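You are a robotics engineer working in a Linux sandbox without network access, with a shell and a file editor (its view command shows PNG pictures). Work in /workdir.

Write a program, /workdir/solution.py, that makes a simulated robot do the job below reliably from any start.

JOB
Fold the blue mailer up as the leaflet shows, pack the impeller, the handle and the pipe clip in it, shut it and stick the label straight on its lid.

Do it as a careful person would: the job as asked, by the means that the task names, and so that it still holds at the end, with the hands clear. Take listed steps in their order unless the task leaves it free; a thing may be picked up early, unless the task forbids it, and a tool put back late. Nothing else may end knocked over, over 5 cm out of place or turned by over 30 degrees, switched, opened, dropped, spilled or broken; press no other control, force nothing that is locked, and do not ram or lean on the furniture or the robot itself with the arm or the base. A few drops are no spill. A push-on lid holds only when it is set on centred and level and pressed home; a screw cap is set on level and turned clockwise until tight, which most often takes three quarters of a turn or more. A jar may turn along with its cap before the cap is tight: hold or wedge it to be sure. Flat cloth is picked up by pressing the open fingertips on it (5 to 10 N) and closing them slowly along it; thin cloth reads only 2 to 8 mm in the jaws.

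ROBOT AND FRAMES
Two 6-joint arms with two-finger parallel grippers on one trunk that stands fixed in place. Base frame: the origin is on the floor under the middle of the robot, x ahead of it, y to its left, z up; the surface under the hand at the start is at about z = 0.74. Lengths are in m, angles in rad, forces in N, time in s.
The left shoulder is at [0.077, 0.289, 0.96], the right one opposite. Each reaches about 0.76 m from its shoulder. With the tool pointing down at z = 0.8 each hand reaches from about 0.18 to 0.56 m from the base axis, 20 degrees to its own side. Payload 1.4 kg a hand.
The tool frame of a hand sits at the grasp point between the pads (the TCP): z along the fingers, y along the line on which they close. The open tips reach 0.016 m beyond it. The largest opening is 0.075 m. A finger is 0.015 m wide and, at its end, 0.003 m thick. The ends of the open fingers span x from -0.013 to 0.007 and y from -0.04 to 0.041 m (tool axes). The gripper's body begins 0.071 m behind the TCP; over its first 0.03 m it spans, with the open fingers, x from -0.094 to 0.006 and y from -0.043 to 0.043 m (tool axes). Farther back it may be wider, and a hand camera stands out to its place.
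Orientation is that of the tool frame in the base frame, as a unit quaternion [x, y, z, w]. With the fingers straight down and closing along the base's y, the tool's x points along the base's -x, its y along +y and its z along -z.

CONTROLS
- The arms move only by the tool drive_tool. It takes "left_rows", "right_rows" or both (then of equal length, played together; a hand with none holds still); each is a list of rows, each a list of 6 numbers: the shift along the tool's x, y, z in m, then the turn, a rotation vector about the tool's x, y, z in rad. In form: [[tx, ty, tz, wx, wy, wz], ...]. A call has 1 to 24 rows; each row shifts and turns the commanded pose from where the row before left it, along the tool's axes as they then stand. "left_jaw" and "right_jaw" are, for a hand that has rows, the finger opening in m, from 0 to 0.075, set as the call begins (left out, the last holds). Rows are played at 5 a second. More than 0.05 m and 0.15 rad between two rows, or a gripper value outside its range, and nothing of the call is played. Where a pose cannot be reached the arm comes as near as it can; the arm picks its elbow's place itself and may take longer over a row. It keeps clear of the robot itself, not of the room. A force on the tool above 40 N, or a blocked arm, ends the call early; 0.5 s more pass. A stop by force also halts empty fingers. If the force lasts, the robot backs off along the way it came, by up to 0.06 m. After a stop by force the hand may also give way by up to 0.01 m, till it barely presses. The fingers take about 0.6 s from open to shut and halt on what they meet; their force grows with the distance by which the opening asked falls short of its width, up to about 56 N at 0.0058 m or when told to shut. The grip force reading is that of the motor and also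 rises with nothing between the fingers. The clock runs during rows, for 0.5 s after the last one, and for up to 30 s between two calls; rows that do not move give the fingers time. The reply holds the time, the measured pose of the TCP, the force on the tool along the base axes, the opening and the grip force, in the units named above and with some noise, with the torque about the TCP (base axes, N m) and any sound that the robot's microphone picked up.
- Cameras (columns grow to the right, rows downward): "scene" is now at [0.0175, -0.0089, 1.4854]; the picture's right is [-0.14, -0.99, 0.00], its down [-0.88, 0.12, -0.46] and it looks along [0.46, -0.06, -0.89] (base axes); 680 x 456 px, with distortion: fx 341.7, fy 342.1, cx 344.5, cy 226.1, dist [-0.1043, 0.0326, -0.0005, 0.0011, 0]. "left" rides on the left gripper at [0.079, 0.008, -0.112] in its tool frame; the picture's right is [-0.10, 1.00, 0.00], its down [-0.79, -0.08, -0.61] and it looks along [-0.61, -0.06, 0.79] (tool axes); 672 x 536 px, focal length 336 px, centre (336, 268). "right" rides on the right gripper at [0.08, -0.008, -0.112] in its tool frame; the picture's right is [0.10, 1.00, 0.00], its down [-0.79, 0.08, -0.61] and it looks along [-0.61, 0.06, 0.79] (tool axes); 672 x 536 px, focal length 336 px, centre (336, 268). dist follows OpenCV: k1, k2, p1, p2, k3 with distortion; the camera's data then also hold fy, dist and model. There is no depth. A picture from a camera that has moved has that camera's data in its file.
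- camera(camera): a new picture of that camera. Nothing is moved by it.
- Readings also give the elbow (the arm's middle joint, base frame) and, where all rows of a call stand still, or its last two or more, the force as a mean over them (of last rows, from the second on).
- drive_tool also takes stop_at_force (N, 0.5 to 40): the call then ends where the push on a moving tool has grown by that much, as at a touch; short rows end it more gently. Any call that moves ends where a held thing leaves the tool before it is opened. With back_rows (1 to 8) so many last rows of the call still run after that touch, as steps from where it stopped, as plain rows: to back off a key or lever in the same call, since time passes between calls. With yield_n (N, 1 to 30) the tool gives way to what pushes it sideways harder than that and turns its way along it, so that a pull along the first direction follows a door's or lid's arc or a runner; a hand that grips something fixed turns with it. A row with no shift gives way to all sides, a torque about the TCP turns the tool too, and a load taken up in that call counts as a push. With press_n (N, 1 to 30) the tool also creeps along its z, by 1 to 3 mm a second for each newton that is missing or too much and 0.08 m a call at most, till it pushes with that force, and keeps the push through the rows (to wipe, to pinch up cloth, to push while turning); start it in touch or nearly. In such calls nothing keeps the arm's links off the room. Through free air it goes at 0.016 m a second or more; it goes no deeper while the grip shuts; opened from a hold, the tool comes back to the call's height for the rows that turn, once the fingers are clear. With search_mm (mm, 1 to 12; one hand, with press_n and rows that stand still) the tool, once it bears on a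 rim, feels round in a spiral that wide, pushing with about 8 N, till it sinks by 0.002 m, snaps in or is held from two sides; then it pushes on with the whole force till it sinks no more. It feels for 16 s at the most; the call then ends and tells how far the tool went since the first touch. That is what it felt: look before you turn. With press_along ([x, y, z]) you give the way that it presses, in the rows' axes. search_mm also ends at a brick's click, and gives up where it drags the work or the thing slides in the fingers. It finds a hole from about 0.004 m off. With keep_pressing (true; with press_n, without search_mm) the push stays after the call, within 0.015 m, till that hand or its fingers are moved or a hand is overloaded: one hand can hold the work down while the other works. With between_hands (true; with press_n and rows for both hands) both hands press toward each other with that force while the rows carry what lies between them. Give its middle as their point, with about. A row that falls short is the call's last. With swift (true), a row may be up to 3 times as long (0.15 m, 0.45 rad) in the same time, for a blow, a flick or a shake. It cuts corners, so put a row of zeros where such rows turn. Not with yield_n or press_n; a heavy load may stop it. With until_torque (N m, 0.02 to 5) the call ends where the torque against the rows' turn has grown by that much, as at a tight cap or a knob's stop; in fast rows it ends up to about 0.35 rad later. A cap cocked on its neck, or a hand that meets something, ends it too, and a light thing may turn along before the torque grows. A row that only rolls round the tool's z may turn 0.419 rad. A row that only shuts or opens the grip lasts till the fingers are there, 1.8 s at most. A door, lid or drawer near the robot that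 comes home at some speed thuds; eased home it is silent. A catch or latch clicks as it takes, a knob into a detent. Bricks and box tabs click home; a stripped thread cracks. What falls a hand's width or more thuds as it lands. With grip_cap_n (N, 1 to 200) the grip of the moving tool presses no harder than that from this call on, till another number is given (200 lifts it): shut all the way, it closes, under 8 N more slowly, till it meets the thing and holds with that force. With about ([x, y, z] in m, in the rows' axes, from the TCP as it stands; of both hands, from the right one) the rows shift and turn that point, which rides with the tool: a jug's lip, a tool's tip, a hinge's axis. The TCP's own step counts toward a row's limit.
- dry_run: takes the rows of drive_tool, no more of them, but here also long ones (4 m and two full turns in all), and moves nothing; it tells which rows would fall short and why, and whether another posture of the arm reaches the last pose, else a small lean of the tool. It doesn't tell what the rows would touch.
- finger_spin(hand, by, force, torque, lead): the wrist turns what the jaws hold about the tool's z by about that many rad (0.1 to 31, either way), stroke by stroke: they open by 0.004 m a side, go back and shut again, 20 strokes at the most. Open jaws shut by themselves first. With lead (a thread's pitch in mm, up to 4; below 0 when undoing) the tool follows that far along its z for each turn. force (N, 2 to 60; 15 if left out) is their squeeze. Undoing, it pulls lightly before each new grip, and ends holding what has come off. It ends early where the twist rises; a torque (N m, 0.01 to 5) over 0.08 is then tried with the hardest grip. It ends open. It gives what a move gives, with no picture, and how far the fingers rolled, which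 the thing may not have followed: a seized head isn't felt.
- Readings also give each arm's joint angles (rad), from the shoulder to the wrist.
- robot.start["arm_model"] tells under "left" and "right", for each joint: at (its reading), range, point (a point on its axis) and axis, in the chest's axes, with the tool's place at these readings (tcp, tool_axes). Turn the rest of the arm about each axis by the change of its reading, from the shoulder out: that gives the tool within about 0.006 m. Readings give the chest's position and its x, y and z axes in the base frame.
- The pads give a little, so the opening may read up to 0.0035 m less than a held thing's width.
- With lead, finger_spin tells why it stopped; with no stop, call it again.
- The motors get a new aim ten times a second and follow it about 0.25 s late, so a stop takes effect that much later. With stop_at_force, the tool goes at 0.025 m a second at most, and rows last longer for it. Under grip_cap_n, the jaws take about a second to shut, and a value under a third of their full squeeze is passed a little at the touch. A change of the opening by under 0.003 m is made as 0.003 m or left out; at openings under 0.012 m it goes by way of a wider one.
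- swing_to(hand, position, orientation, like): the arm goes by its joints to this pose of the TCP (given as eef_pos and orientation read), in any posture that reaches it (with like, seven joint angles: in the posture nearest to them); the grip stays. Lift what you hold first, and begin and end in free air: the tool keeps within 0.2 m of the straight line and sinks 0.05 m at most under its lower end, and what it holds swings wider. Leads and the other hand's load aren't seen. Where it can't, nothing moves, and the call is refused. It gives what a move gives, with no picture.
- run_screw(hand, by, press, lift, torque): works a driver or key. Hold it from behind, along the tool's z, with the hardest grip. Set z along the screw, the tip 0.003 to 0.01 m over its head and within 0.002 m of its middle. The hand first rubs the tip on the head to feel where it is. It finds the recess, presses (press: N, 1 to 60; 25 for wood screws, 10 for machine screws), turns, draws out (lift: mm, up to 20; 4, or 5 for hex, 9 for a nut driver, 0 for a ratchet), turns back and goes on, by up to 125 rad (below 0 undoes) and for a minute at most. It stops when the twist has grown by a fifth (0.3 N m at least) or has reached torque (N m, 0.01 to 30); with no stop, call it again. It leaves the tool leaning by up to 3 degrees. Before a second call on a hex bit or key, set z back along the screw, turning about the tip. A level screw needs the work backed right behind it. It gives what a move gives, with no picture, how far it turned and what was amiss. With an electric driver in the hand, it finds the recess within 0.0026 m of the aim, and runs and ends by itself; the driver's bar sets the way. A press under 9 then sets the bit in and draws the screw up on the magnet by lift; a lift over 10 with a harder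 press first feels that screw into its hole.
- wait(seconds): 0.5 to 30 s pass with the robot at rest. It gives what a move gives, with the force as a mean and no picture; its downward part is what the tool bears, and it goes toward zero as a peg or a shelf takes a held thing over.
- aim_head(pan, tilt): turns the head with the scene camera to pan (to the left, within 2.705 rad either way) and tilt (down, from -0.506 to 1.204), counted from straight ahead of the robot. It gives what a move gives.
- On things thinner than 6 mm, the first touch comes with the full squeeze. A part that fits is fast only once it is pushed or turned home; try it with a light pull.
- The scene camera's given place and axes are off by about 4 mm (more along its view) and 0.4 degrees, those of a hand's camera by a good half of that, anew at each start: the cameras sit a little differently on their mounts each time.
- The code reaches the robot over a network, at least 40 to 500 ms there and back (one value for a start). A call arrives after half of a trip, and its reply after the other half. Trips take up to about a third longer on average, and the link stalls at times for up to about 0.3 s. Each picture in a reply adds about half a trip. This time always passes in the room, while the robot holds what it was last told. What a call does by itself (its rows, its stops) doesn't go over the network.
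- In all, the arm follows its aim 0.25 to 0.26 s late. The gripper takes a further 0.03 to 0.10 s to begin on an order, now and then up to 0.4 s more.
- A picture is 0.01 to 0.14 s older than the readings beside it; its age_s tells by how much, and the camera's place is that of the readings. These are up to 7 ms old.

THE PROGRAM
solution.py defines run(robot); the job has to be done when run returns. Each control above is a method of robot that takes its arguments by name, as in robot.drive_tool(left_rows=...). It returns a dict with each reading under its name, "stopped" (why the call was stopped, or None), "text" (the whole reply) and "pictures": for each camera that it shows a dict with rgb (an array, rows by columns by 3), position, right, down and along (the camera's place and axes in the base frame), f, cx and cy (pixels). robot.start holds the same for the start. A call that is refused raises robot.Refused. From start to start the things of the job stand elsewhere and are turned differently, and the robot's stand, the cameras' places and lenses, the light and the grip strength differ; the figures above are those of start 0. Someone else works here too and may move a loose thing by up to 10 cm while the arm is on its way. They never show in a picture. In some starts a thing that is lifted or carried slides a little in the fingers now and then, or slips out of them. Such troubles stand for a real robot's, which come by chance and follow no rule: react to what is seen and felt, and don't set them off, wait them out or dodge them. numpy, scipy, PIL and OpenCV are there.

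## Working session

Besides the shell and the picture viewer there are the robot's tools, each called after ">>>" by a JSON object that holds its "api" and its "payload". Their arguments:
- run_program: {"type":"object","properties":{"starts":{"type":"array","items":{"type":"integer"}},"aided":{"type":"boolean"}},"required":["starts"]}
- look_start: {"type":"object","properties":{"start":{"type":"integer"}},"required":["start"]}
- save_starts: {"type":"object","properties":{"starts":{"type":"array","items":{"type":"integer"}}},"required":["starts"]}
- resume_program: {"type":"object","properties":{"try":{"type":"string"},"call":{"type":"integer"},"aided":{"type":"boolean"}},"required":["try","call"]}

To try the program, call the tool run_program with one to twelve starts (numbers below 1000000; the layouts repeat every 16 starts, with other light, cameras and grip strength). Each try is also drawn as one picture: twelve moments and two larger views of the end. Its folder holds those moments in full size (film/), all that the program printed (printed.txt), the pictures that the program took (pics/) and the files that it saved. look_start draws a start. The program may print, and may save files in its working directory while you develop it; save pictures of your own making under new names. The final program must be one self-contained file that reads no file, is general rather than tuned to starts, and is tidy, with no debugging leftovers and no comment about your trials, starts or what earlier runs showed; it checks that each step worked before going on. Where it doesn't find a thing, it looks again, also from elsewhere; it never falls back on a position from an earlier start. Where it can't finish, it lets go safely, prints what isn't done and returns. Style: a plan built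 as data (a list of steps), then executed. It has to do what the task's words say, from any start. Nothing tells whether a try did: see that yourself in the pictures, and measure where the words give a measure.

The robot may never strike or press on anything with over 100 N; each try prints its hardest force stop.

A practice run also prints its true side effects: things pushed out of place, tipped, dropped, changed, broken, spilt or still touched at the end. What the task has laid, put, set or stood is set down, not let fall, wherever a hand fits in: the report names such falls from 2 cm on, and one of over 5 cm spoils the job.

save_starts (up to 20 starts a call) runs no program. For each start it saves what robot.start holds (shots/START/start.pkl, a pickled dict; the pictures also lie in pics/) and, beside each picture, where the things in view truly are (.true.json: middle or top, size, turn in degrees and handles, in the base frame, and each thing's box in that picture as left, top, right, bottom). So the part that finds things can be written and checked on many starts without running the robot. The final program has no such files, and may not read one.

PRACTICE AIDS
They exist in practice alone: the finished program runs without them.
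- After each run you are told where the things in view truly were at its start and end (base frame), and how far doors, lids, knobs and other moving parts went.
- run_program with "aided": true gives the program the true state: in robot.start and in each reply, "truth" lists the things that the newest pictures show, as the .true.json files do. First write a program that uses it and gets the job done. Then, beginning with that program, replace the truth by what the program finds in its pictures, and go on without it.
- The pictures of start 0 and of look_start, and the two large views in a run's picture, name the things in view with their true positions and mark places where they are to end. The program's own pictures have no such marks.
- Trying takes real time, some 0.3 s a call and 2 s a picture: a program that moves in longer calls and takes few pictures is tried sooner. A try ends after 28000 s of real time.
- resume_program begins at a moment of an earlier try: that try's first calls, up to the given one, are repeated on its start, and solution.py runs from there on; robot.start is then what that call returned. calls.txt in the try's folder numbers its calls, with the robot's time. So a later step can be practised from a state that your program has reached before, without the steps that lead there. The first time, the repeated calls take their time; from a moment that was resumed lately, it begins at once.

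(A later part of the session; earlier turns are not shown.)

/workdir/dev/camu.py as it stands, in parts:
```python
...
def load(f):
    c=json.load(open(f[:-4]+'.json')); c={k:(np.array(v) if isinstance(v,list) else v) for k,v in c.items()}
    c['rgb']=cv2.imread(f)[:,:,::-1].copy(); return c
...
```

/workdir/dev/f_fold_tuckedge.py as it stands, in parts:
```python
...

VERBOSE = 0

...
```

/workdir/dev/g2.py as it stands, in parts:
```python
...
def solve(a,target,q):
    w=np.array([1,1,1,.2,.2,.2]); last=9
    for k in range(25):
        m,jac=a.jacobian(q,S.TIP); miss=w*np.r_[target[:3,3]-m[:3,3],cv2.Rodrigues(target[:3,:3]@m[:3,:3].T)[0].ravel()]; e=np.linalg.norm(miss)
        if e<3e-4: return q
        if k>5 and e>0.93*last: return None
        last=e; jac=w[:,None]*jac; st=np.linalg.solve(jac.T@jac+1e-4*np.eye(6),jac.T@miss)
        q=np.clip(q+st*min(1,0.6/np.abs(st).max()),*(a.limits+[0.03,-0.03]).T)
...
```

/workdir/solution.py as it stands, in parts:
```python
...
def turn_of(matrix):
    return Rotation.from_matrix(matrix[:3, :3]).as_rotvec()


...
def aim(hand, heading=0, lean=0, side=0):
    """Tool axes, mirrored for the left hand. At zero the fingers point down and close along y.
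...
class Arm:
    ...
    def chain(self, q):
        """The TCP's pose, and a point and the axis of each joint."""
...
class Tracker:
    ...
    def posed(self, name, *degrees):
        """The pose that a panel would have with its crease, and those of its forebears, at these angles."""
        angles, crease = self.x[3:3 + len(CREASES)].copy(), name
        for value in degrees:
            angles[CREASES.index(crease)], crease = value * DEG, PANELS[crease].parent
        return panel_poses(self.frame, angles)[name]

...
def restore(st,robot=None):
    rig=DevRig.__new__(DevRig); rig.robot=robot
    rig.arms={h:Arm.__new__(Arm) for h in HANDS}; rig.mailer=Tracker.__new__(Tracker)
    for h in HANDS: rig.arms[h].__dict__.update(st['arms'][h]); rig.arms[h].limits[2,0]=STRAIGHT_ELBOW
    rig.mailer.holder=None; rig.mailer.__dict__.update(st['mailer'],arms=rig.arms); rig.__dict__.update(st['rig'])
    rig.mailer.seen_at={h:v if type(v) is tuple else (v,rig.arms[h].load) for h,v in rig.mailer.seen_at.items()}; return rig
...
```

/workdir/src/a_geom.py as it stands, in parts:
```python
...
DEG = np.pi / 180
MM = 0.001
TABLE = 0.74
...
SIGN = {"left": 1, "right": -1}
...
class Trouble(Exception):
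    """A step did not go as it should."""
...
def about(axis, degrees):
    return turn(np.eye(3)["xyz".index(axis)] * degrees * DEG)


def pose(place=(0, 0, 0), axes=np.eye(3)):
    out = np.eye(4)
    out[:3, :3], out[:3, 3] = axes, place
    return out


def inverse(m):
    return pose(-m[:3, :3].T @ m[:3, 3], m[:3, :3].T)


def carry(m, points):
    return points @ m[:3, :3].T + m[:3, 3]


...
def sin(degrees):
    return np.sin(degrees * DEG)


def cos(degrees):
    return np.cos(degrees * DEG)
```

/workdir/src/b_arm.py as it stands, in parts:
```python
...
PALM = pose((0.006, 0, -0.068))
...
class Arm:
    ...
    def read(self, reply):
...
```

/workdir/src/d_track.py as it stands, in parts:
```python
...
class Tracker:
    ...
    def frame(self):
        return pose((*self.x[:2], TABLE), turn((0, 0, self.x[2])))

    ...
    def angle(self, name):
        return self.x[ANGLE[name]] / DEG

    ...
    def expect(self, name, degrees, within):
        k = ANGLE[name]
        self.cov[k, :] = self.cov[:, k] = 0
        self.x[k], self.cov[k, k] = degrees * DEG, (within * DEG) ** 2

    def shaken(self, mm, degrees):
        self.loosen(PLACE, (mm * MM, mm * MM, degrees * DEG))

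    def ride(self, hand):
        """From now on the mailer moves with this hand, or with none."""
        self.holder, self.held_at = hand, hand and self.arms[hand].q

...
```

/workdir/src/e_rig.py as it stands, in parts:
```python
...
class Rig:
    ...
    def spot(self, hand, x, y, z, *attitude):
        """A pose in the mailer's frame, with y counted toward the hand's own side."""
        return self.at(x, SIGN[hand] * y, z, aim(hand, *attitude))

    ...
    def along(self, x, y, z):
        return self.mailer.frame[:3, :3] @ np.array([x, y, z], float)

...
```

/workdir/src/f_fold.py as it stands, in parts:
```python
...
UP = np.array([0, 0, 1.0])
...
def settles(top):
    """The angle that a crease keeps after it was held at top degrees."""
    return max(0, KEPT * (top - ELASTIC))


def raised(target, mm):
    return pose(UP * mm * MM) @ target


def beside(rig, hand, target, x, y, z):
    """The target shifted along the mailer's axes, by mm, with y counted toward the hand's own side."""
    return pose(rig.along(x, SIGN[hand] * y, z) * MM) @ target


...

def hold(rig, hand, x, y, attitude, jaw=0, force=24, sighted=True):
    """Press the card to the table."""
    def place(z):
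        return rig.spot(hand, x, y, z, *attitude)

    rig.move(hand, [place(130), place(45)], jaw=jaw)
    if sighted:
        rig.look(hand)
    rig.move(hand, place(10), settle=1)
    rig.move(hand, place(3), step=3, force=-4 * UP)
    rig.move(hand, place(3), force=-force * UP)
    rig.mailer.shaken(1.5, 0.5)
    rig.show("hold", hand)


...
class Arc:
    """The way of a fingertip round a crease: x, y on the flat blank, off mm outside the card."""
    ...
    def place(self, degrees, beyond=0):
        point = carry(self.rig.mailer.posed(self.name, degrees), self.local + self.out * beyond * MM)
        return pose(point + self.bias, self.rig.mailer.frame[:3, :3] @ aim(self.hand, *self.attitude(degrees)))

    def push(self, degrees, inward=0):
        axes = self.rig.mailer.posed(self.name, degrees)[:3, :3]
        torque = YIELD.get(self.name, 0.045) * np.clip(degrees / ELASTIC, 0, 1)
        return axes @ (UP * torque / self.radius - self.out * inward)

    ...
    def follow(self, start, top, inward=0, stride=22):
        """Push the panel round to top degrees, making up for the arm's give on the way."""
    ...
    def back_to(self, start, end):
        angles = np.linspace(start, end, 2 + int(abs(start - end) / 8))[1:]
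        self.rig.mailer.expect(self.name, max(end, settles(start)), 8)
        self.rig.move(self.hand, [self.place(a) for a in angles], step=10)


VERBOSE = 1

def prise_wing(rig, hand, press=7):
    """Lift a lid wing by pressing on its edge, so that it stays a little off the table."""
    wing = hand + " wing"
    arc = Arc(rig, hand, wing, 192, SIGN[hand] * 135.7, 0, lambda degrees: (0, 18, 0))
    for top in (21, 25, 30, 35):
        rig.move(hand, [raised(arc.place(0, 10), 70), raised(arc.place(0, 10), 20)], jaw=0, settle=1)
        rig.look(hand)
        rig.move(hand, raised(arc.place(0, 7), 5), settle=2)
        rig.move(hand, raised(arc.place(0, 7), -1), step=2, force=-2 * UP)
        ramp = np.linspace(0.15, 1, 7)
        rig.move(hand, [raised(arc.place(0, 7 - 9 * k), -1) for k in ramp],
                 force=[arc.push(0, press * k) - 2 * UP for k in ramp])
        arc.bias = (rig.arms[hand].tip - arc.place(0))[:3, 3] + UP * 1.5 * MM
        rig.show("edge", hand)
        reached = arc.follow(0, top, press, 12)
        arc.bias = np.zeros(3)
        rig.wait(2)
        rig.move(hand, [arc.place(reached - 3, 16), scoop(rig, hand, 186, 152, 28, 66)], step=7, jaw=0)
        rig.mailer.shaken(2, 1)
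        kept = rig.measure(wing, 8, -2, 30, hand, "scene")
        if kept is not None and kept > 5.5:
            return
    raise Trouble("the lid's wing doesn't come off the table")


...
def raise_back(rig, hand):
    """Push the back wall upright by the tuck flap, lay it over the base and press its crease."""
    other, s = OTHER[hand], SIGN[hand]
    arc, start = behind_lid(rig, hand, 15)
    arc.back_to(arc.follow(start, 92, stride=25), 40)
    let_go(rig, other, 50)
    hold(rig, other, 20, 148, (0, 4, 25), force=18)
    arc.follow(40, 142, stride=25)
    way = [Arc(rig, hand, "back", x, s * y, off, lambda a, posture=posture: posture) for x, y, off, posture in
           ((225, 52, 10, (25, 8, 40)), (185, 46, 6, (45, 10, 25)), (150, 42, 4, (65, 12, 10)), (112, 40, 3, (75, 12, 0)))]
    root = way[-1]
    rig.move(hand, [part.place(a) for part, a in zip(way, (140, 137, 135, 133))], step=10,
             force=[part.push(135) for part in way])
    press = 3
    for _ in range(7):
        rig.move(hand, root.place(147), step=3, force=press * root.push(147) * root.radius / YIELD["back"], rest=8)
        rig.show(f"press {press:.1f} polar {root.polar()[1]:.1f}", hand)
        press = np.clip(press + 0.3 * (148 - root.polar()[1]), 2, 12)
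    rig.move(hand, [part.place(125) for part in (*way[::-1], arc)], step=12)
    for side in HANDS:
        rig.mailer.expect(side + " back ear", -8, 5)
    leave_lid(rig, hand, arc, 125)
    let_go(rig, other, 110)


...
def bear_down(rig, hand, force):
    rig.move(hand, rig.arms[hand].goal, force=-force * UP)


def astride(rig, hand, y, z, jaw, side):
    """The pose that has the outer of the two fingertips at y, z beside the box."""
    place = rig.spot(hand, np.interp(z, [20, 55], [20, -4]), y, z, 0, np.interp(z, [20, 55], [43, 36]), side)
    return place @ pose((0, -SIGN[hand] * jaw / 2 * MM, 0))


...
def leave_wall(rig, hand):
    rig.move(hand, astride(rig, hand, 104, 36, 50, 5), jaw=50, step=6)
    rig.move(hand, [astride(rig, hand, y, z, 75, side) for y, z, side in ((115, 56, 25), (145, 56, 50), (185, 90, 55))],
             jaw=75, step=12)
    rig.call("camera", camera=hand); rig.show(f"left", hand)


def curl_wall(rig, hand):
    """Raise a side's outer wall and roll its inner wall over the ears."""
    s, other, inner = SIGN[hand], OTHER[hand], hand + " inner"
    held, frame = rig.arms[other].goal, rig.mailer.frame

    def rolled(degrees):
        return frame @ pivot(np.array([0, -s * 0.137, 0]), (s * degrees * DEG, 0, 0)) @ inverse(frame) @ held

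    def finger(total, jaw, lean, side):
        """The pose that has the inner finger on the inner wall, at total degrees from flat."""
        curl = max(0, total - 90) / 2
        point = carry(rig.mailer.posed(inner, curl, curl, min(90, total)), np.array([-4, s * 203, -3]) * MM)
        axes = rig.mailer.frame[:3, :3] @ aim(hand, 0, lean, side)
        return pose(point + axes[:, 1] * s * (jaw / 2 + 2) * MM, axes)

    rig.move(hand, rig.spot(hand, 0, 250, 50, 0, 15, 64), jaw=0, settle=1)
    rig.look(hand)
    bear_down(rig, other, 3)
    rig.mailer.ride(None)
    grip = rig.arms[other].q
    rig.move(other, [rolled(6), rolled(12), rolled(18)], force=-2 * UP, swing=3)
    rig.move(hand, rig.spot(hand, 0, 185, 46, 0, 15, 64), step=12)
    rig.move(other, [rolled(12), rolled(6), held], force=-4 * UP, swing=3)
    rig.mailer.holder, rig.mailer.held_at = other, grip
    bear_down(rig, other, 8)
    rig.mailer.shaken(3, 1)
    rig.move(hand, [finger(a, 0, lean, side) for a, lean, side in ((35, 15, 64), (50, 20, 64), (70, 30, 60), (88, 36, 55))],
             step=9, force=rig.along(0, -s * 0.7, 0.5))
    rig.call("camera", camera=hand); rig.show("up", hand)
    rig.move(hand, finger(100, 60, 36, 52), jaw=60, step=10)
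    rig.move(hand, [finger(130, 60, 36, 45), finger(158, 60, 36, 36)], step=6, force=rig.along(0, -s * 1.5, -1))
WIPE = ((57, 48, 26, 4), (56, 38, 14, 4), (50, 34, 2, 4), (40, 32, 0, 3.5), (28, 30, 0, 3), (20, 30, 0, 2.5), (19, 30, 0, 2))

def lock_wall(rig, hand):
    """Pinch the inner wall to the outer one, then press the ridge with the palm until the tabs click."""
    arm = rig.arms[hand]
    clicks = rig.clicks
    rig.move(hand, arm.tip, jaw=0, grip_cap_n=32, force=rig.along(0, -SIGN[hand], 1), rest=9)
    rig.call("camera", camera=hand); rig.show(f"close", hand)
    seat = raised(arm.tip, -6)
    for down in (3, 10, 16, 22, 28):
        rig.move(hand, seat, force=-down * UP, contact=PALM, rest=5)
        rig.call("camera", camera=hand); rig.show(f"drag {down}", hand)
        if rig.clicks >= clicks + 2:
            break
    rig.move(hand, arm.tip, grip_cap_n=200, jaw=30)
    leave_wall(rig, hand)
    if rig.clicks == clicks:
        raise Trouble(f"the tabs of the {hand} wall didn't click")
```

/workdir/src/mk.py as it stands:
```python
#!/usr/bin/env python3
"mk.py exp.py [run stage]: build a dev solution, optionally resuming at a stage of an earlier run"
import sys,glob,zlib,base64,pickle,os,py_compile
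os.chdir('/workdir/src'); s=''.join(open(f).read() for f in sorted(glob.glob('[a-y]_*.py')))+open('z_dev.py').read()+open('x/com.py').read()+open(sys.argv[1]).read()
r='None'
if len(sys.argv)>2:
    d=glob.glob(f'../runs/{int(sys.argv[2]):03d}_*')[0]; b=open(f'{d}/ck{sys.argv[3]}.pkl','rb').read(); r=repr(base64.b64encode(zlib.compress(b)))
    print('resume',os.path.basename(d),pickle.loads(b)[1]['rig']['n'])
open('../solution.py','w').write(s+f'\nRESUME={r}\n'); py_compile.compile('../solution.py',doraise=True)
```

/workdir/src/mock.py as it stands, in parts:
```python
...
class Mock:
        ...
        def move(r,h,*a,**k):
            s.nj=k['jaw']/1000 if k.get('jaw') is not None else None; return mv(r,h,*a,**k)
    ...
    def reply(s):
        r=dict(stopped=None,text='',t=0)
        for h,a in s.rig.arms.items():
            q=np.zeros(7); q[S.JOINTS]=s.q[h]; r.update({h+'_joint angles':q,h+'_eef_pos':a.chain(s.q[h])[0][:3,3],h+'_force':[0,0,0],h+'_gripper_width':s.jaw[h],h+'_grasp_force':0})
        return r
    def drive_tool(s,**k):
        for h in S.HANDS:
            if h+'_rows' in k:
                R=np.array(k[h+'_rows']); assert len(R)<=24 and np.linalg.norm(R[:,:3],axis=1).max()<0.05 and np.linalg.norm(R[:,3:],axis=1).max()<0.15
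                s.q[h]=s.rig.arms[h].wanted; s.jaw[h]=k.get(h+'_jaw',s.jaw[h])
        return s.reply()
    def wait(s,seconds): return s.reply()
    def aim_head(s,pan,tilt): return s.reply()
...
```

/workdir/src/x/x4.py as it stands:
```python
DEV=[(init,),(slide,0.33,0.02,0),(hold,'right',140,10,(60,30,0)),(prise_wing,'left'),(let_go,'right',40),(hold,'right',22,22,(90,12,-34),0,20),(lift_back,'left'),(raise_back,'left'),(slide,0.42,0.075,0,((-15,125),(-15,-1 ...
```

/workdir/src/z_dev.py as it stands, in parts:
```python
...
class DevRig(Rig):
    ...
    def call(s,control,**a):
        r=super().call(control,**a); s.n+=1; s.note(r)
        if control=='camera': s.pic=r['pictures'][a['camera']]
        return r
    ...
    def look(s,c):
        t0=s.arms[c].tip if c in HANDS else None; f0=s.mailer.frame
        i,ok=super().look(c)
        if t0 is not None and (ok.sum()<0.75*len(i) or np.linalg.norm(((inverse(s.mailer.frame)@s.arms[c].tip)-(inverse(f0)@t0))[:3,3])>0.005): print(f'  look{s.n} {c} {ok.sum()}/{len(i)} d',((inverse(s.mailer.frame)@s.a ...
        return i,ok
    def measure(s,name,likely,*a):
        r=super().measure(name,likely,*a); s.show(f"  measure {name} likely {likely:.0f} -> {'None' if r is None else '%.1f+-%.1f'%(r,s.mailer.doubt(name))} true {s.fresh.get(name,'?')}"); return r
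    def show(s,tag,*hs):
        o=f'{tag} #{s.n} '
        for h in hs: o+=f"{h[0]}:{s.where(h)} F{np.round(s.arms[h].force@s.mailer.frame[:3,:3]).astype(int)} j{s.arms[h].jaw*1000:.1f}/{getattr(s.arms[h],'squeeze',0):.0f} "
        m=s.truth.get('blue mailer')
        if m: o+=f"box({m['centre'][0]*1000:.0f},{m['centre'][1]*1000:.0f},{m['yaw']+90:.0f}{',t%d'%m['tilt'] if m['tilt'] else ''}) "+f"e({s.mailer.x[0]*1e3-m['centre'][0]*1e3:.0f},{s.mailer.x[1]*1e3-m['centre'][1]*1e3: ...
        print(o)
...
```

```bash
cd /workdir/src
python3 - <<'E'
s=open('f_fold.py').read()
a=s.index('def lock_wall')
s=s[:a]+'''def lock_wall(rig, hand):
    """Pinch the inner wall to the outer one, and ease the pinch while the palm presses the ridge home."""
    arm = rig.arms[hand]
    clicks = rig.clicks
    for down in (20, 27, 33):
        rig.move(hand, arm.tip, jaw=0, grip_cap_n=32, force=rig.along(0, -SIGN[hand], 1), rest=9)
        rig.call("camera", camera=hand); rig.show(f"close", hand)
        seat = raised(arm.tip, -6)
        rig.move(hand, [seat] * 3, force=[-down * k * UP for k in (0.3, 0.7, 1)], contact=PALM, rest=4)
        rig.show(f"press {down}", hand)
        rig.move(hand, seat, force=-down * UP, contact=PALM, jaw=13, grip_cap_n=200, rest=5)
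        rig.call("camera", camera=hand); rig.show(f"eased", hand)
        rig.move(hand, raised(seat, 8), jaw=20)
        if rig.clicks >= clicks + 2:
            break
    else:
        leave_wall(rig, hand)
        raise Trouble(f"the tabs of the {hand} wall didn't click")
    for name, degrees in (("outer", 90), ("top", 90), ("inner", 90), ("front ear", 90), ("back ear", 90)):
        rig.mailer.expect(f"{hand} {name}", degrees, 1)


def hold_wall(rig, hand):
    """Hold the box by the locked side wall that the fingers are astride."""
    rig.mailer.ride(None)
    rig.move(hand, raised(rig.arms[hand].tip, 5), jaw=7, rest=5)
    bear_down(rig, hand, 4)
    rig.mailer.ride(hand)
    rig.show("wall held", hand)


def let_front_go(rig, hand):
    here = rig.arms[hand].goal
    rig.move(hand, here, jaw=30, rest=3)
    rig.move(hand, [here @ pose((0, 0, -0.06)), rig.spot(hand, -20, 170, 150, 80, 15, -10)])
    rig.mailer.shaken(4, 2)
    rig.mailer.expect("front", 86, 3)
    rig.look(hand)
    rig.look("scene")


def carry_box(rig, hand, x, y, yaw=0):
    """Slide the held box to a place on the table."""
    for _ in range(2):
        change = pose((x, y, TABLE), about("z", yaw)) @ inverse(rig.mailer.frame)
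        rig.move(hand, raised(change @ rig.arms[hand].goal, 2), step=10, swing=4, loaded=True)
        rig.move(hand, raised(rig.arms[hand].goal, -2), force=-8 * UP, loaded=True)
        rig.mailer.shaken(3, 1.5)
        rig.look("scene")
        rig.show("carried", hand)
        if np.hypot(*(rig.mailer.x[:2] - (x, y))) < 0.012 and abs(rig.mailer.x[2] / DEG - yaw) < 4:
            return
'''
s=s.replace('''def curl_wall(rig, hand):''','''def curl_wall(rig, hand, edge, roll):''').replace("np.array([0, -s * 0.137, 0])","np.array([0, -s * edge * MM, 0])").replace("[rolled(6), rolled(12), rolled(18)]","[rolled(roll * k / 3) for k in (1, 2, 3)]").replace("[rolled(12), rolled(6), held]","[rolled(roll * k / 3) for k in (2, 1, 0)]")
s=s.replace("VERBOSE = 1","VERBOSE = 0")
open('f_fold.py','w').write(s)
E
cat > x/x7.py <<'E'
DEV=[(stop,)]*17+[(lock_wall,'left'),(hold_wall,'left'),(let_front_go,'right'),(carry_box,'left',0.40,0.20),(fold_ear,'right','back'),(fold_ear,'right','front'),(curl_wall,'right',90,15),(wipe_wall,'right',WIPE),(lock_wall,'right'),(stop,)]
E
cat >> mock.py <<'E'
E
python3 - <<'E'
s=open('mock.py').read()
s=s.replace("        return s.reply()\n    def wait","        r=s.reply()\n        if abs(k.get('left_jaw',0)-0.013)<1e-9 or abs(k.get('right_jaw',0)-0.013)<1e-9: r['text']='heard: click, click'\n        return r\n    def wait")
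open('mock.py','w').write(s)
E
./mk.py x/x7.py 73 17;  ALL=1 python3 mock.py 11 | cut -c1-420
```

```text
resume 073_start11 268
== 17 lock_wall left @268 l:left front ear -1@268-271(18,69,12) l:cross -20@268-270(18,69,18) l:left back ear -4@271-273(18,69,20)
== 18 hold_wall left @274 l:left outer -1@274-275(18,69,25) l:left top -0@274-275(18,69,25) l:left inner 3@274-275(18,69,25) l:left front ear 1@274-275(18,69,25) l:left back ear -2@274-275(18,69,25)
== 19 let_front_go right @276
== 20 carry_box left 0.4 0.2 @280 l:left outer -1@280-281(18,69,25) l:left top -2@280-281(14,99,26) l:left inner -2@280-281(14,99,26) l:left front ear -2@280-281(14,99,26) l:left back ear -2@280-281(18,69,25) l:cross -20@280-280(17,79,25)
== 21 fold_ear right back @283 r:right back ear -3@286-297(30,-60,23) r:cross -20@286-297(73,-119,20)
== 22 fold_ear right front @301 r:cross -20@305-315(-63,-122,37) r:right front ear -4@315-315(-26,-68,39)
== 23 curl_wall right 90 15 @319 l:left outer -3@321-325(18,75,29) l:left top -3@321-325(18,75,29) l:left inner -3@321-325(18,73,28) l:left front ear -2@321-325(18,75,29) l:left back ear -2@321-325(18,69,25) l:cross -20@322-324(18,73,28)
== 24 wipe_wall right ((57, 48, 26, 4), (56, 38, 1 r:cross -20@336-338(5,-75,43) r:right front ear -1@336-342(8,-75,37) r:right back ear 0@340-342(20,-76,20)
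== 25 lock_wall right @344 r:right front ear -2@344-349(20,-76,13) r:right back ear -2@344-349(20,-76,13) r:cross -20@344-346(20,-76,19)
== 26 stop @350
```

>>> {"api": "resume_program", "payload": {"try": "073_start11", "call": 268, "aided": true}}

```text
start 11: the program ran to its end; ended at 730 s after 87 calls; force stops 0; side effects: wp mailer right side is still touched; wp mailer left side is still touched; wp mailer left inner is still touched; picture: runs/074_start11/film.png
truly, at the start (base frame, m): blue mailer middle [0.256, 0.042, 0.741], turned -98.0 degrees; impeller middle [0.341, 0.363, 0.748], turned -130.0 degrees; blue mailer inside top [0.26, 0.042, 0.743], turned -98.0 degrees; handle middle [0.527, 0.298, 0.748], turned 97.0 degrees; pipe clip middle [0.423, 0.427, 0.748], turned 170.0 degrees; label middle [0.232, -0.3, 0.815], turned -119.0 degrees; label feeder middle [0.264, -0.319, 0.777], turned -119.0 degrees; blue mailer right lid wing middle [0.419, -0.084, 0.741], turned to 0.0 degrees (shut 90.0, open 0.0); blue mailer right inner wall middle [0.228, -0.152, 0.741], turned to 0.0 degrees (shut 90.0, open 0.0); blue mailer right back ear middle [0.329, -0.079, 0.741], turned to 0.0 degrees (shut 90.0, open 0.0); blue mailer right wall top middle [0.234, -0.116, 0.741], turned to 0.0 degrees (shut 90.0, open 0.0); blue mailer right outer wall middle [0.239, -0.079, 0.741], turned to -0.0 degrees (shut 90.0, open 0.0); blue mailer lid middle [0.434, 0.017, 0.741], turned to -0.0 degrees (shut 90.0, open 0.0); blue mailer tuck flap middle [0.518, 0.006, 0.741], turned to -0.0 degrees (shut 90.0, open 0.0); blue mailer back wall middle [0.346, 0.03, 0.741], turned to -0.0 degrees (shut 90.0, open 0.0); blue mailer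 left inner wall middle [0.283, 0.237, 0.741], turned to 0.0 degrees (shut 90.0, open 0.0)
truly, at the end (base frame, m): blue mailer middle [0.409, 0.21, 0.742], turned -89.0 degrees; impeller middle [0.341, 0.363, 0.748], turned -130.0 degrees; blue mailer inside top [0.413, 0.21, 0.744], turned -89.0 degrees; handle middle [0.532, 0.299, 0.748], turned 96.0 degrees; label middle [0.232, -0.3, 0.815], turned -119.0 degrees; blue mailer left inner wall middle [0.407, 0.291, 0.777], turned to 88.8 degrees (shut 90.0, open 0.0); blue mailer left outer wall middle [0.407, 0.297, 0.777], turned to 90.2 degrees (shut 90.0, open 0.0); blue mailer right outer wall middle [0.411, 0.121, 0.776], turned to 89.6 degrees (shut 90.0, open 0.0); blue mailer left wall top middle [0.407, 0.293, 0.811], turned to 91.6 degrees (shut 90.0, open 0.0); blue mailer right front ear middle [0.379, 0.124, 0.775], turned to 89.5 degrees (shut 90.0, open 0.0); blue mailer right wall top middle [0.411, 0.124, 0.809], turned to 94.1 degrees (shut 90.0, open 0.0); blue mailer left front ear middle [0.375, 0.294, 0.776], turned to 89.8 degrees (shut 90.0, open 0.0); blue mailer back wall middle [0.466, 0.21, 0.776], turned to 88.6 degrees (shut 90.0, open 0.0); blue mailer left lid wing middle [0.462, 0.312, 0.866], turned to 9.0 degrees (shut 90.0, open 0.0); blue mailer front wall middle [0.352, 0.208, 0.776], turned to 88.6 degrees (shut 90.0, open 0.0); blue mailer right lid wing middle [0.47, 0.108, 0.864], turned to 0.1 degrees (shut 90.0, open 0.0)
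truly, parts that move: blue mailer right lid wing turns from 90 (shut) to 0 (open) degrees: 0 at the start, 0 to 0.1 on the way, 0.1 at the end; blue mailer right inner wall turns from 90 (shut) to 0 (open) degrees: 0 at the start, 0 to 107.9 on the way, 85.3 at the end; blue mailer right back ear turns from 90 (shut) to 0 (open) degrees: 0 at the start, -7.6 to 145.4 on the way, 89.5 at the end; blue mailer right wall top turns from 90 (shut) to 0 (open) degrees: 0 at the start, 0 to 99.8 on the way, 94.1 at the end; blue mailer right outer wall turns from 90 (shut) to 0 (open) degrees: -0 at the start, -0 to 90.4 on the way, 89.6 at the end; blue mailer lid turns from 90 (shut) to 0 (open) degrees: -0 at the start, -0.7 to 9.7 on the way, 0.9 at the end; blue mailer tuck flap turns from 90 (shut) to 0 (open) degrees: -0 at the start, -0 to 0.8 on the way, 0.7 at the end; blue mailer back wall turns from 90 (shut) to 0 (open) degrees: -0 at the start, -0 to 100.5 on the way, 88.6 at the end
.8] #317 r:[-34.7 -57.1  37.3] F[-3 -5  1] j0.0/38 box(400,195,-2,t1) e(-6,5,1) back=88 front=88 lbe=90 lfe=90 li=89 lo=90 lt=91 lw=9 rbe=86 rfe=146
  measure right front ear likely 86 -> 86.0+-1.1 true 87.2 #322 box(400,195,-2,t1) e(-6,6,0) back=88 front=88 lbe=90 lfe=90 li=89 lo=90 lt=91 lw=9 rbe=86 rfe=87
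== 23 curl_wall right 90 15 @322 t=675.9
up #332 r:[ -1.6 -96.1 116.2] F[ 0 -1 -2] j0.0/38 box(403,197,-2,t1) e(-7,4,1) back=88 lbe=90 lfe=90 li=89 lo=90 lt=92 rfe=89 ri=5 ro=83 rt=6
== 24 wipe_wall right ((57, 48, 26, 4), (56, 38, 14, 4), (50, 34, 2, 4), (40, 32, 0, 3.5), (28, 30, 0, 3), (20, 30, 0, 2.5), (19, 30, 0, 2)) @334 t=702.6
stroke 57 48 [ 0.4 -0.  -2.1] #336 r:[ -4.2 -65.8  71. ] F[-2 -7  5] j47.9/1 box(403,198,-1) e(-7,4,-0) lbe=90 lfe=90 li=89 lo=90 lt=92 rbe=90 rfe=90 ri=12 ro=90 rt=65
stroke 56 38 [ 0.8 -0.  -2.2] #338 r:[ -4.8 -68.3  60.8] F[-2 -8  4] j38.0/0 box(402,200,-2) e(-6,3,1) lbe=90 lfe=90 li=89 lo=90 lt=92 rbe=90 rfe=90 ri=10 ro=90 rt=89
stroke 50 34 [ 3.1 -0.1 -4.3] #340 r:[ -4.3 -68.9  54.1] F[ -4 -10   6] j34.3/2 box(402,200,-2) e(-6,3,1) front=88 lfe=90 li=89 lo=90 lt=92 rbe=90 rfe=90 ri=17 ro=90 rt=100
stroke 40 32 [ 5.4 -0.1 -6.7] #342 r:[  0.7 -70.6  44. ] F[-4 -9  7] j32.0/3 box(403,201,-1) e(-6,3,0) front=88 lfe=90 li=89 lo=90 lt=92 rbe=90 rfe=90 ri=37 ro=90 rt=100
  !! 343 ['stopped in row 2 (right hand): the held thing left the tool; the commanded pose is now t
stroke 28 30 [ 5.5 -0.1 -6. ] #345 r:[ 10.1 -73.2  26.9] F[-2 -3  7] j29.4/3 box(406,205,0) e(-6,3,0) back=88 front=88 lfe=90 li=88 lo=90 lt=92 rbe=90 rfe=90 ri=54 ro=90 rt=100
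stroke 20 30 [ 5.8 -0.1 -4.8] #347 r:[ 17.3 -73.8  18. ] F[-4 -6  5] j29.4/2 box(407,207,1) e(-6,3,-0) back=88 front=88 lfe=90 li=88 lo=90 lt=92 rbe=90 rfe=90 ri=59 ro=90 rt=99
stroke 19 30 [ 5.4 -0.1 -2.3] #349 r:[ 19.7 -73.2  14.8] F[-6 -9  4] j29.4/2 box(408,208,1) e(-6,2,-0) back=88 front=88 lfe=90 li=88 lo=90 lt=92 rbe=90 rfe=90 ri=60 ro=90 rt=99
== 25 lock_wall right @349 t=719.6
close #351 r:[ 17.7 -81.2  17.2] F[-2 -3 -2] j8.9/33 box(409,213,2) e(-6,2,-0) back=88 lfe=90 li=88 lo=90 lt=92 lw=9 rbe=90 rfe=90 ri=108 ro=90 rt=72
press 20 #352 r:[ 15.  -84.1   9.6] F[-3 -2 20] j9.2/34 box(409,213,2) e(-6,2,-0) back=88 lfe=90 li=88 lo=90 lt=92 lw=9 rbe=90 rfe=90 ri=107 ro=90 rt=73
  !! 353 ['heard: click, click']
eased #354 r:[ 14.7 -83.5   5.9] F[-2 -2 20] j13.2/0 box(409,212,2) e(-6,2,-0) back=88 lfe=90 li=88 lo=90 lt=92 lw=9 rbe=90 rfe=90 ri=85 ro=90 rt=94
== 26 stop @355 t=729.9
```

```bash
cd /workdir/src
sed -i 's/np.interp(z, \[20, 55\], \[20, -4\]), y, z, 0, np.interp(z, \[20, 55\], \[43, 36\])/np.interp(z, [20, 55], [23, -4]), y, z, 0, np.interp(z, [20, 55], [46, 36])/' f_fold.py
cat ../dev/g2.py | head -50; cat > /tmp/t2.py <<'E'
import sys,pickle,glob
sys.path.insert(0,'/workdir'); import solution as S, numpy as np
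from solution import *
k,st=pickle.load(open(glob.glob('/workdir/runs/074*')[0]+'/ck26.pkl','rb')); rig=S.restore(st)
for bx,by,yaw in ((.41,.21,0),(.41,.1,0),(.41,0,0),(.41,-.1,0),(.36,.05,0),(.45,.05,0),(.41,.05,20),(.41,.05,-20)):
  rig.mailer.x[:3]=bx,by,yaw*DEG
  for h in ('right',):
    a=rig.arms[h]; o=''
    for lean in (15,30,45,60,75):
        q=a.home.copy(); ok=[]
        for T in range(0,161,10):
            M=rig.mailer.posed('tuck',T,0,88)@pose(np.array([262,SIGN[h]*45,0])*MM,about('y',90)@aim(h,90,lean))
            q1=a.solve(M,q)
            if q1 is None: continue
            m=a.chain(q1+a.offset)[0]
            if np.linalg.norm(turn_of(m[:3,:3].T@M[:3,:3]))<2*DEG: ok.append(T)
            q=q1
        o+=f' l{lean}:{ok[0] if ok else None}-{ok[-1] if ok else None}'
    print(bx,by,yaw,h,o)
E
python3 /tmp/t2.py
```

```text
"clearance checks in the terms of solution.py"
import sys,os; sys.path[:0]=['/workdir','/workdir/dev']; os.chdir('/workdir/dev')
import geo,numpy as np,cv2,solution as S
from solution import aim,pose,about,sin,cos
def P(x,y,z,R): return pose(np.array([x,y,z])/1000,R)
def F(x=0.35,y=0.02,yaw=0): return pose((x,y,0.74),about('z',yaw))
def save(d): cv2.imwrite('/tmp/m.png',np.hstack(d))
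check=geo.check
import itertools
ARM={h:S.Arm(h,geo.S0) for h in S.HANDS}
def pd(fr,Pw,skip=()):
    "min distance of points to each convex panel (approx outside corners)"
    o={}
    for n,M in fr.items():
        if n in skip: continue
        p=S.PANELS[n]; Q=(Pw[:,:3]-M[:3,3])@M[:3,:3]; e=np.maximum((Q@p.normals.T-p.reach).max(1),0)
        o[n]=(np.hypot(e,Q[:,2])-0.0015-(Pw[:,3] if Pw.shape[1]>3 else 0))
    return o
NAME={''.join(w[0] for w in n.split()) if ' ' in n else n:n for n in S.CREASES}
def frames(Fm,ang):
    a={NAME[k]:v for k,v in ang.items()}
    return S.panel_poses(Fm,[a.get(n,0)*S.DEG for n in S.CREASES])
def iks(h,M,q=None):
    a=ARM[h]; d=M[:2,3]-[0.06,0.3*S.SIGN[h]]
    for q0 in([] if q is None else [q])+[np.array([-np.arctan2(d[1],d[0]),0.5,1.5,1.0,1.57,r]) for r in(0,1.4,-1.4)]:
        r=solve(a,M,q0)
        if r is not None: return r
def solve(a,target,q):
    w=np.array([1,1,1,.2,.2,.2]); last=9
    for k in range(25):
        m,jac=a.jacobian(q,S.TIP); miss=w*np.r_[target[:3,3]-m[:3,3],cv2.Rodrigues(target[:3,:3]@m[:3,:3].T)[0].ravel()]; e=np.linalg.norm(miss)
        if e<3e-4: return q
        if k>5 and e>0.93*last: return None
        last=e; jac=w[:,None]*jac; st=np.linalg.solve(jac.T@jac+1e-4*np.eye(6),jac.T@miss)
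        q=np.clip(q+st*min(1,0.6/np.abs(st).max()),*(a.limits+[0.03,-0.03]).T)
def handclear(h,M,jaw,fr,extra=None):
    Pw,l=geo.cloud(h,M,jaw); Q=Pw[l>0]; ll=l[l>0]; out={'plate':geo.plate(Pw).min()-0.012,'table':Pw[l>1,2].min()-0.743}
    dep=((M[:3,3]-Q)@M[:3,2]); k=np.where(ll==1,np.clip(0.07/np.maximum(dep,0.02),1,3),1)
    for n,d in pd(fr,Q).items(): out[n]=(d*k).min()
    if TIPS[0]: Z=Pw[l==0]; Z=Z[(M[:3,3]-Z)@M[:3,2]>0.007]; out['tip']=min(d.min() for d in pd(fr,Z).values())*6+0.006
    c=S.carry(M,np.array([-0.03,0,-0.09]))
    if (S.first_hit(fr,c,Q[ll>1][::3])<1).any() or any((S.first_hit(fr,S.carry(M,np.array([0,sg*jaw/2,0.0])),Q[(ll==1)&(sg*((Q-M[:3,3])@M[:3,1])>0)][::2])<1).any() for sg in(1,-1)): out['cross']=-0.02
    if extra: out['x']=extra(Pw)
    return out
def body(h,M,jaw,q=None):
    q=iks(h,M,q); return (None,None) if q is None else (q,geo.full(h,M,q,jaw))
FORCE=[0]; TIPS=[0]
def score(h,Fm,samples,R,others=None,floor=-1,extra=None):
    worst=(1,''); Ms=[Fm@P(*s[0],R) for s in samples]; frs=[s[3] for s in samples]
    for M,s,fr in zip(Ms,samples,frs):
0.41 0.21 0 right  l15:40-100 l30:30-100 l45:10-100 l60:0-100 l75:0-110
0.41 0.1 0 right  l15:20-90 l30:10-90 l45:0-90 l60:0-90 l75:0-90
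0.41 0 0 right  l15:10-90 l30:0-80 l45:0-80 l60:0-80 l75:0-90
0.41 -0.1 0 right  l15:0-80 l30:0-80 l45:0-80 l60:0-80 l75:0-90
0.36 0.05 0 right  l15:0-90 l30:0-80 l45:0-80 l60:0-80 l75:0-80
0.45 0.05 0 right  l15:20-90 l30:10-90 l45:0-90 l60:0-90 l75:0-90
0.41 0.05 20 right  l15:20-90 l30:10-90 l45:10-90 l60:10-90 l75:0-100
0.41 0.05 -20 right  l15:0-90 l30:0-90 l45:0-90 l60:0-80 l75:0-80
```

```bash
cd /workdir/src; cat > /tmp/t2.py <<'E'
import sys,pickle,glob
sys.path[:0]=['/workdir','/workdir/dev']; import solution as S, numpy as np, g2
from solution import *
k,st=pickle.load(open(glob.glob('/workdir/runs/074*')[0]+'/ck26.pkl','rb')); rig=S.restore(st)
for bx,by,yaw in ((.41,.21,0),(.41,.1,0),(.41,0,0),(.41,-.1,0),(.36,.05,0),(.41,.05,20),(.41,.05,-20)):
  rig.mailer.x[:3]=bx,by,yaw*DEG
  for h in ('right',):
    a=rig.arms[h]; o=''
    for lean in (15,30,45,60,75,90):
        q=None; ok=[]
        for T in range(0,171,10):
            M=rig.mailer.posed('tuck',T,0,88)@pose(np.array([272,SIGN[h]*55,0])*MM,about('y',90)@aim(h,-90,-lean))
            q1=g2.iks(h,M,q)
            if q1 is None: continue
            ok.append(T); q=q1
        o+=f' l{lean}:{ok[0] if ok else None}-{ok[-1] if ok else None}'
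    print(bx,by,yaw,h,o)
E
python3 /tmp/t2.py
```

```text
0.41 0.21 0 right  l15:70-90 l30:60-90 l45:60-100 l60:60-100 l75:60-140 l90:70-170
0.41 0.1 0 right  l15:60-90 l30:50-90 l45:40-90 l60:40-90 l75:60-110 l90:70-170
0.41 0 0 right  l15:0-80 l30:0-80 l45:0-80 l60:0-90 l75:20-90 l90:70-170
0.41 -0.1 0 right  l15:0-80 l30:0-80 l45:0-80 l60:0-90 l75:0-90 l90:None-None
0.36 0.05 0 right  l15:60-80 l30:40-80 l45:30-80 l60:30-80 l75:50-90 l90:70-170
0.41 0.05 20 right  l15:10-80 l30:10-90 l45:10-90 l60:10-100 l75:10-100 l90:None-None
0.41 0.05 -20 right  l15:80-90 l30:70-80 l45:60-80 l60:60-80 l75:60-80 l90:70-170
```

```bash
cd /workdir/src; python3 - <<'E'
s=open('f_fold.py').read()
s=s.replace('''def hold(rig, hand, x, y, attitude, jaw=0, force=24, sighted=True):
    """Press the card to the table."""
    def place(z):
        return rig.spot(hand, x, y, z, *attitude)

    rig.move(hand, [place(130), place(45)], jaw=jaw)
    if sighted:
        rig.look(hand)
    rig.move(hand, place(10), settle=1)
    rig.move(hand, place(3), step=3, force=-4 * UP)
    rig.move(hand, place(3), force=-force * UP)
''','''def hold(rig, hand, x, y, attitude, force=24, z=3):
    """Press the card to the table."""
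    def place(over):
        return rig.spot(hand, x, y, z + over, *attitude)

    rig.move(hand, [place(125 - z), place(42)], jaw=0)
    rig.look(hand)
    rig.move(hand, place(7), settle=2)
    rig.move(hand, place(0), step=3, force=-4 * UP)
    rig.move(hand, place(0), force=-force * UP)
''')
s=s.replace('''        return pose(point + self.bias, self.rig.mailer.frame[:3, :3] @ aim(self.hand, *self.attitude(degrees)))''','''        axes = aim(self.hand, *self.attitude(degrees)) if callable(self.attitude) else self.attitude
        return pose(point + self.bias, self.rig.mailer.frame[:3, :3] @ axes)''')
s=s.replace('''s * y, off, lambda a, posture=posture: posture) for''','''s * y, off, aim(hand, *posture)) for''').replace("135.7, 0, lambda degrees: (0, 18, 0))","135.7, 0, aim(hand, 0, 18))")
s=s.replace('''def let_front_go''','''def let_wall_go(rig, hand):
    if rig.mailer.holder == hand:
        rig.mailer.ride(None)
    here = rig.arms[hand].tip
    rig.move(hand, here, jaw=32, rest=3)
    rig.move(hand, [beside(rig, hand, here, -30, 0, 62), beside(rig, hand, here, -50, 110, 120)], step=15)
    rig.mailer.shaken(4, 2)


def let_front_go''')
open('f_fold.py','w').write(s)
s=open('x/x4.py').read().replace("(90,12,-34),0,20)","(90,12,-34),20)"); open('x/x4.py','w').write(s)
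E
cat > h_shut.py <<'E'
# ---------------------------------------------------------------- shutting

RIDGE = 71


def hold_ridge(rig, hand):
    hold(rig, hand, -32, 85, (0, 8, 35), force=11, z=RIDGE)


def fold_tuck(rig, hand):
    """Swing the tuck flap level in a pinch, then push it on toward the lid with the upper finger."""
    s = SIGN[hand]
    grip = pose(np.array([270, s * 48, 0]) * MM, about("y", 90) @ aim(hand, 90, 55))

    def place(tuck, lid, back=0):
        return rig.mailer.posed("tuck", tuck, lid) @ grip @ pose((0, 0, -back * MM))

    def now(back):
        return place(rig.mailer.angle("tuck"), rig.mailer.angle("lid"), back)

    rig.move(hand, [now(110), now(55)], jaw=40, settle=1)
    rig.look(hand)
    rig.move(hand, now(0), step=10, settle=1)
    rig.move(hand, now(0), jaw=0, rest=5)
    rig.move(hand, [place(a, -a / 20) for a in range(10, 93, 9)], force=-UP, swing=5)
    rig.call("camera", camera=hand); rig.show("level", hand)
    rig.mailer.expect("lid", 0, 4)
    arc = Arc(rig, hand, "tuck", 272, s * 48, 3, (inverse(rig.mailer.frame) @ rig.arms[hand].goal)[:3, :3])
    arc.bias = -UP * 20 * MM
    rig.move(hand, arc.place(100), jaw=40, step=6, force=arc.push(100))
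    rig.call("camera", camera=hand); rig.show("open", hand)
    reached = arc.follow(100, 148, stride=16)
    rig.wait(5)
    arc.back_to(reached, 72)
    rig.move(hand, arc.place(72) @ pose((0, 0, -0.07)))
    rig.move(hand, rig.spot(hand, 0, 170, 200, 45, 20, 20))
    rig.mailer.expect("lid", 0, 6)
    rig.measure("tuck", settles(reached), 20, 115, hand, "scene")


def fold_wing(rig, hand):
    """Swing a lid wing under the tuck flap, until it rests square to the lid."""
    def attitude(b):
        return np.interp(b, [30, 110], [0, -25]), np.interp(b, [30, 110], [14, 0]), 66

    arc = Arc(rig, hand, hand + " wing", 184, SIGN[hand] * 119, 6, attitude)
    top, kept = 154, rig.mailer.angle(arc.name)
    for _ in range(3):
        start = min(60, kept - 18)
        rig.move(hand, [beside(rig, hand, arc.place(start), 0, out, up) for out, up in ((70, 40), (48, 12))], jaw=0, settle=1)
        rig.look(hand)
        rig.move(hand, arc.place(start), step=10, settle=1)
        reached = arc.follow(start, top)
        rig.wait(6)
        arc.back_to(reached, 65)
        rig.move(hand, [arc.place(50, 30), rig.spot(hand, -10, 125, 215, 90, 5, -15)])
        rig.mailer.shaken(2, 1)
        rig.mailer.expect("lid", rig.mailer.angle("lid"), 5)
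        kept = rig.measure(arc.name, settles(reached), -12, 110, hand, "scene")
        if kept is None:
            kept = settles(reached)
        if kept > 88.5:
            return
        top = min(168, reached + (92 - kept) / 0.8)
    raise Trouble(f"the {arc.name} springs back to {kept:.0f} degrees")


def roof(rig, hand, lid, tuck, reach, pitch):
    """The pose and the opening that have one fingertip reach mm down the tuck flap and the other on the lid."""
    near = carry(rig.mailer.posed("tuck", tuck, lid), np.array([234.3 + reach, 0, -1.5]) * MM)
    across = rig.along(cos(pitch), 0, sin(pitch))
    face = rig.mailer.posed("lid", lid)
    jaw = min(0.072, ((face[:3, 3] - near) @ face[:3, 2] - 1.5 * MM) / (across @ face[:3, 2]))
    return pose(near + across * jaw / 2, rig.mailer.frame[:3, :3] @ aim(hand, 90, 8, -pitch)), jaw / MM


def shut_lid(rig, hand):
    """With a finger on the lid and one on the tuck flap, lead the flap in behind the front wall."""
    arm, lid, tuck = rig.arms[hand], rig.mailer.angle("lid"), rig.mailer.angle("tuck")
    over = raised(roof(rig, hand, lid, tuck, 52, 0)[0], 8)
    rig.move(hand, [beside(rig, hand, over, 0, 60, 40), raised(over, 25)], jaw=70, settle=1)
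    rig.look(hand)
    rig.move(hand, raised(roof(rig, hand, rig.mailer.angle("lid"), rig.mailer.angle("tuck"), 52, 0)[0], 5), settle=1)
    shift = np.zeros(3)
    for lid, tuck, reach, pitch, spare in ((6, 108, 46, 0, 14), (12, 120, 45, 0, 3), (24, 120, 45, 0, 0), (36, 120, 45, 8, 0),
                                          (48, 120, 44, 16, 0), (58, 119, 40, 22, 0), (67, 116, 34, 27, 0)):
        target, jaw = roof(rig, hand, lid, tuck, reach, pitch)
        rig.move(hand, pose(shift) @ target, step=5, swing=4, jaw=jaw + spare, force=rig.along(-cos(lid), 0, -2))
        shift = np.clip(shift + 0.6 * (target - arm.tip)[:3, 3], -0.02, 0.02)
        rig.call("camera", camera=hand); rig.show(f"roof {lid} {tuck} {jaw:.0f} {shift*1e3}", hand)
    for lid in (69, 78, 86, 92, 95):
        far = carry(rig.mailer.posed("lid", lid), np.array([124.5 + 76, 0, -1.5]) * MM)
        target = pose(far - rig.along(cos(22), 0, sin(22)) * 0.036, rig.mailer.frame[:3, :3] @ aim(hand, 90, 8, -22))
        rig.move(hand, pose(shift) @ target, step=5, swing=4, jaw=72, force=-3 * UP)
        shift = np.clip(shift + 0.6 * (target - arm.tip)[:3, 3], -0.02, 0.02)
        rig.call("camera", camera=hand); rig.show(f"down {lid} {shift*1e3}", hand)
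    rig.wait(8)
    rig.move(hand, [raised(arm.tip, 20), raised(arm.tip, 90)], step=8)
    rig.mailer.expect("tuck", 90, 4)
    rig.measure("lid", 86, 20, 95, hand, "scene")
E
cat > x/x7.py <<'E'
def fix(rig):
    for n in ('front','back'): rig.mailer.expect(n,88.5,1)
def lk(rig): rig.look('scene'); rig.show('scene')
DEV=[(stop,)]*26+[(let_wall_go,'right'),(carry_box,'left',0.40,0.06),(let_wall_go,'left'),(hold_ridge,'left'),(fold_tuck,'right'),(fold_wing,'right'),(hold_ridge,'right'),(let_go,'left'),(fold_wing,'left'),(shut_lid,'left'),(let_go,'right'),(lk,),(stop,)]
E
./mk.py x/x7.py 74 26;  ALL=1 python3 mock.py 11 | cut -c1-520
```

```text
resume 074_start11 355
== 26 let_wall_go right @355 r:right top 0@355-355(20,-80,13) r:right inner 1@355-355(20,-80,13)
== 27 carry_box left 0.4 0.06 @357 l:left top -3@357-361(21,90,33) l:left inner -2@357-361(18,98,34) l:right outer -4@357-357(24,-75,33) l:right top -1@357-357(23,-84,34) l:right inner 3@357-357(23,-84,34) l:cross -20@357-361(23,-84,34) l:left outer -3@358-361(24,83,32) l:left front ear 2@360-360(21,90,33)
== 28 let_wall_go left @363
== 29 hold_ridge left @365 l:left wing -1@368-369(-32,85,71) l:cross -20@368-369(-32,85,71)
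== 30 fold_tuck right @370 r:tuck -0@373-383(35,-48,140) r:cross -20@373-381(62,-48,215) r:bent -5@376-384(43,-48,131)
== 31 fold_wing right @387 r:right wing -3@390-401(30,-54,131) r:cross -20@390-401(72,-119,128) r:lid 3@398-399(40,-43,130)
== 32 hold_ridge right @405 r:cross -20@408-409(-32,-85,71)
== 33 let_go left @410 l:cross -20@410-410(-32,85,71)
== 34 fold_wing left @413 l:cross -20@416-426(65,119,129) l:lid 3@424-424(41,43,130) l:left wing -3@424-426(30,54,131)
== 35 shut_lid left @430 l:bent -3@430-430(44,0,222) l:cross -20@433-441(40,0,181) l:tuck -4@435-443(26,0,148)
== 36 let_go right @460 r:cross -20@460-460(-32,-85,71)
== 37 lk @463
== 38 stop @464
```

```bash
cd /workdir/src; sed -i 's/hold(rig, hand, -32, 85, (0, 8, 35), force=11, z=RIDGE)/hold(rig, hand, -32, 85, (0, 22, 35), force=11, z=RIDGE)/' h_shut.py; ./mk.py x/x7.py 74 26;  ALL=1 python3 mock.py 11 | cut -c1-220 | grep -E "== (29|32)"
```

```text
resume 074_start11 355
== 29 hold_ridge left @365 l:cross -20@368-369(-32,85,71)
== 32 hold_ridge right @405 r:cross -20@408-409(-32,-85,71)
```

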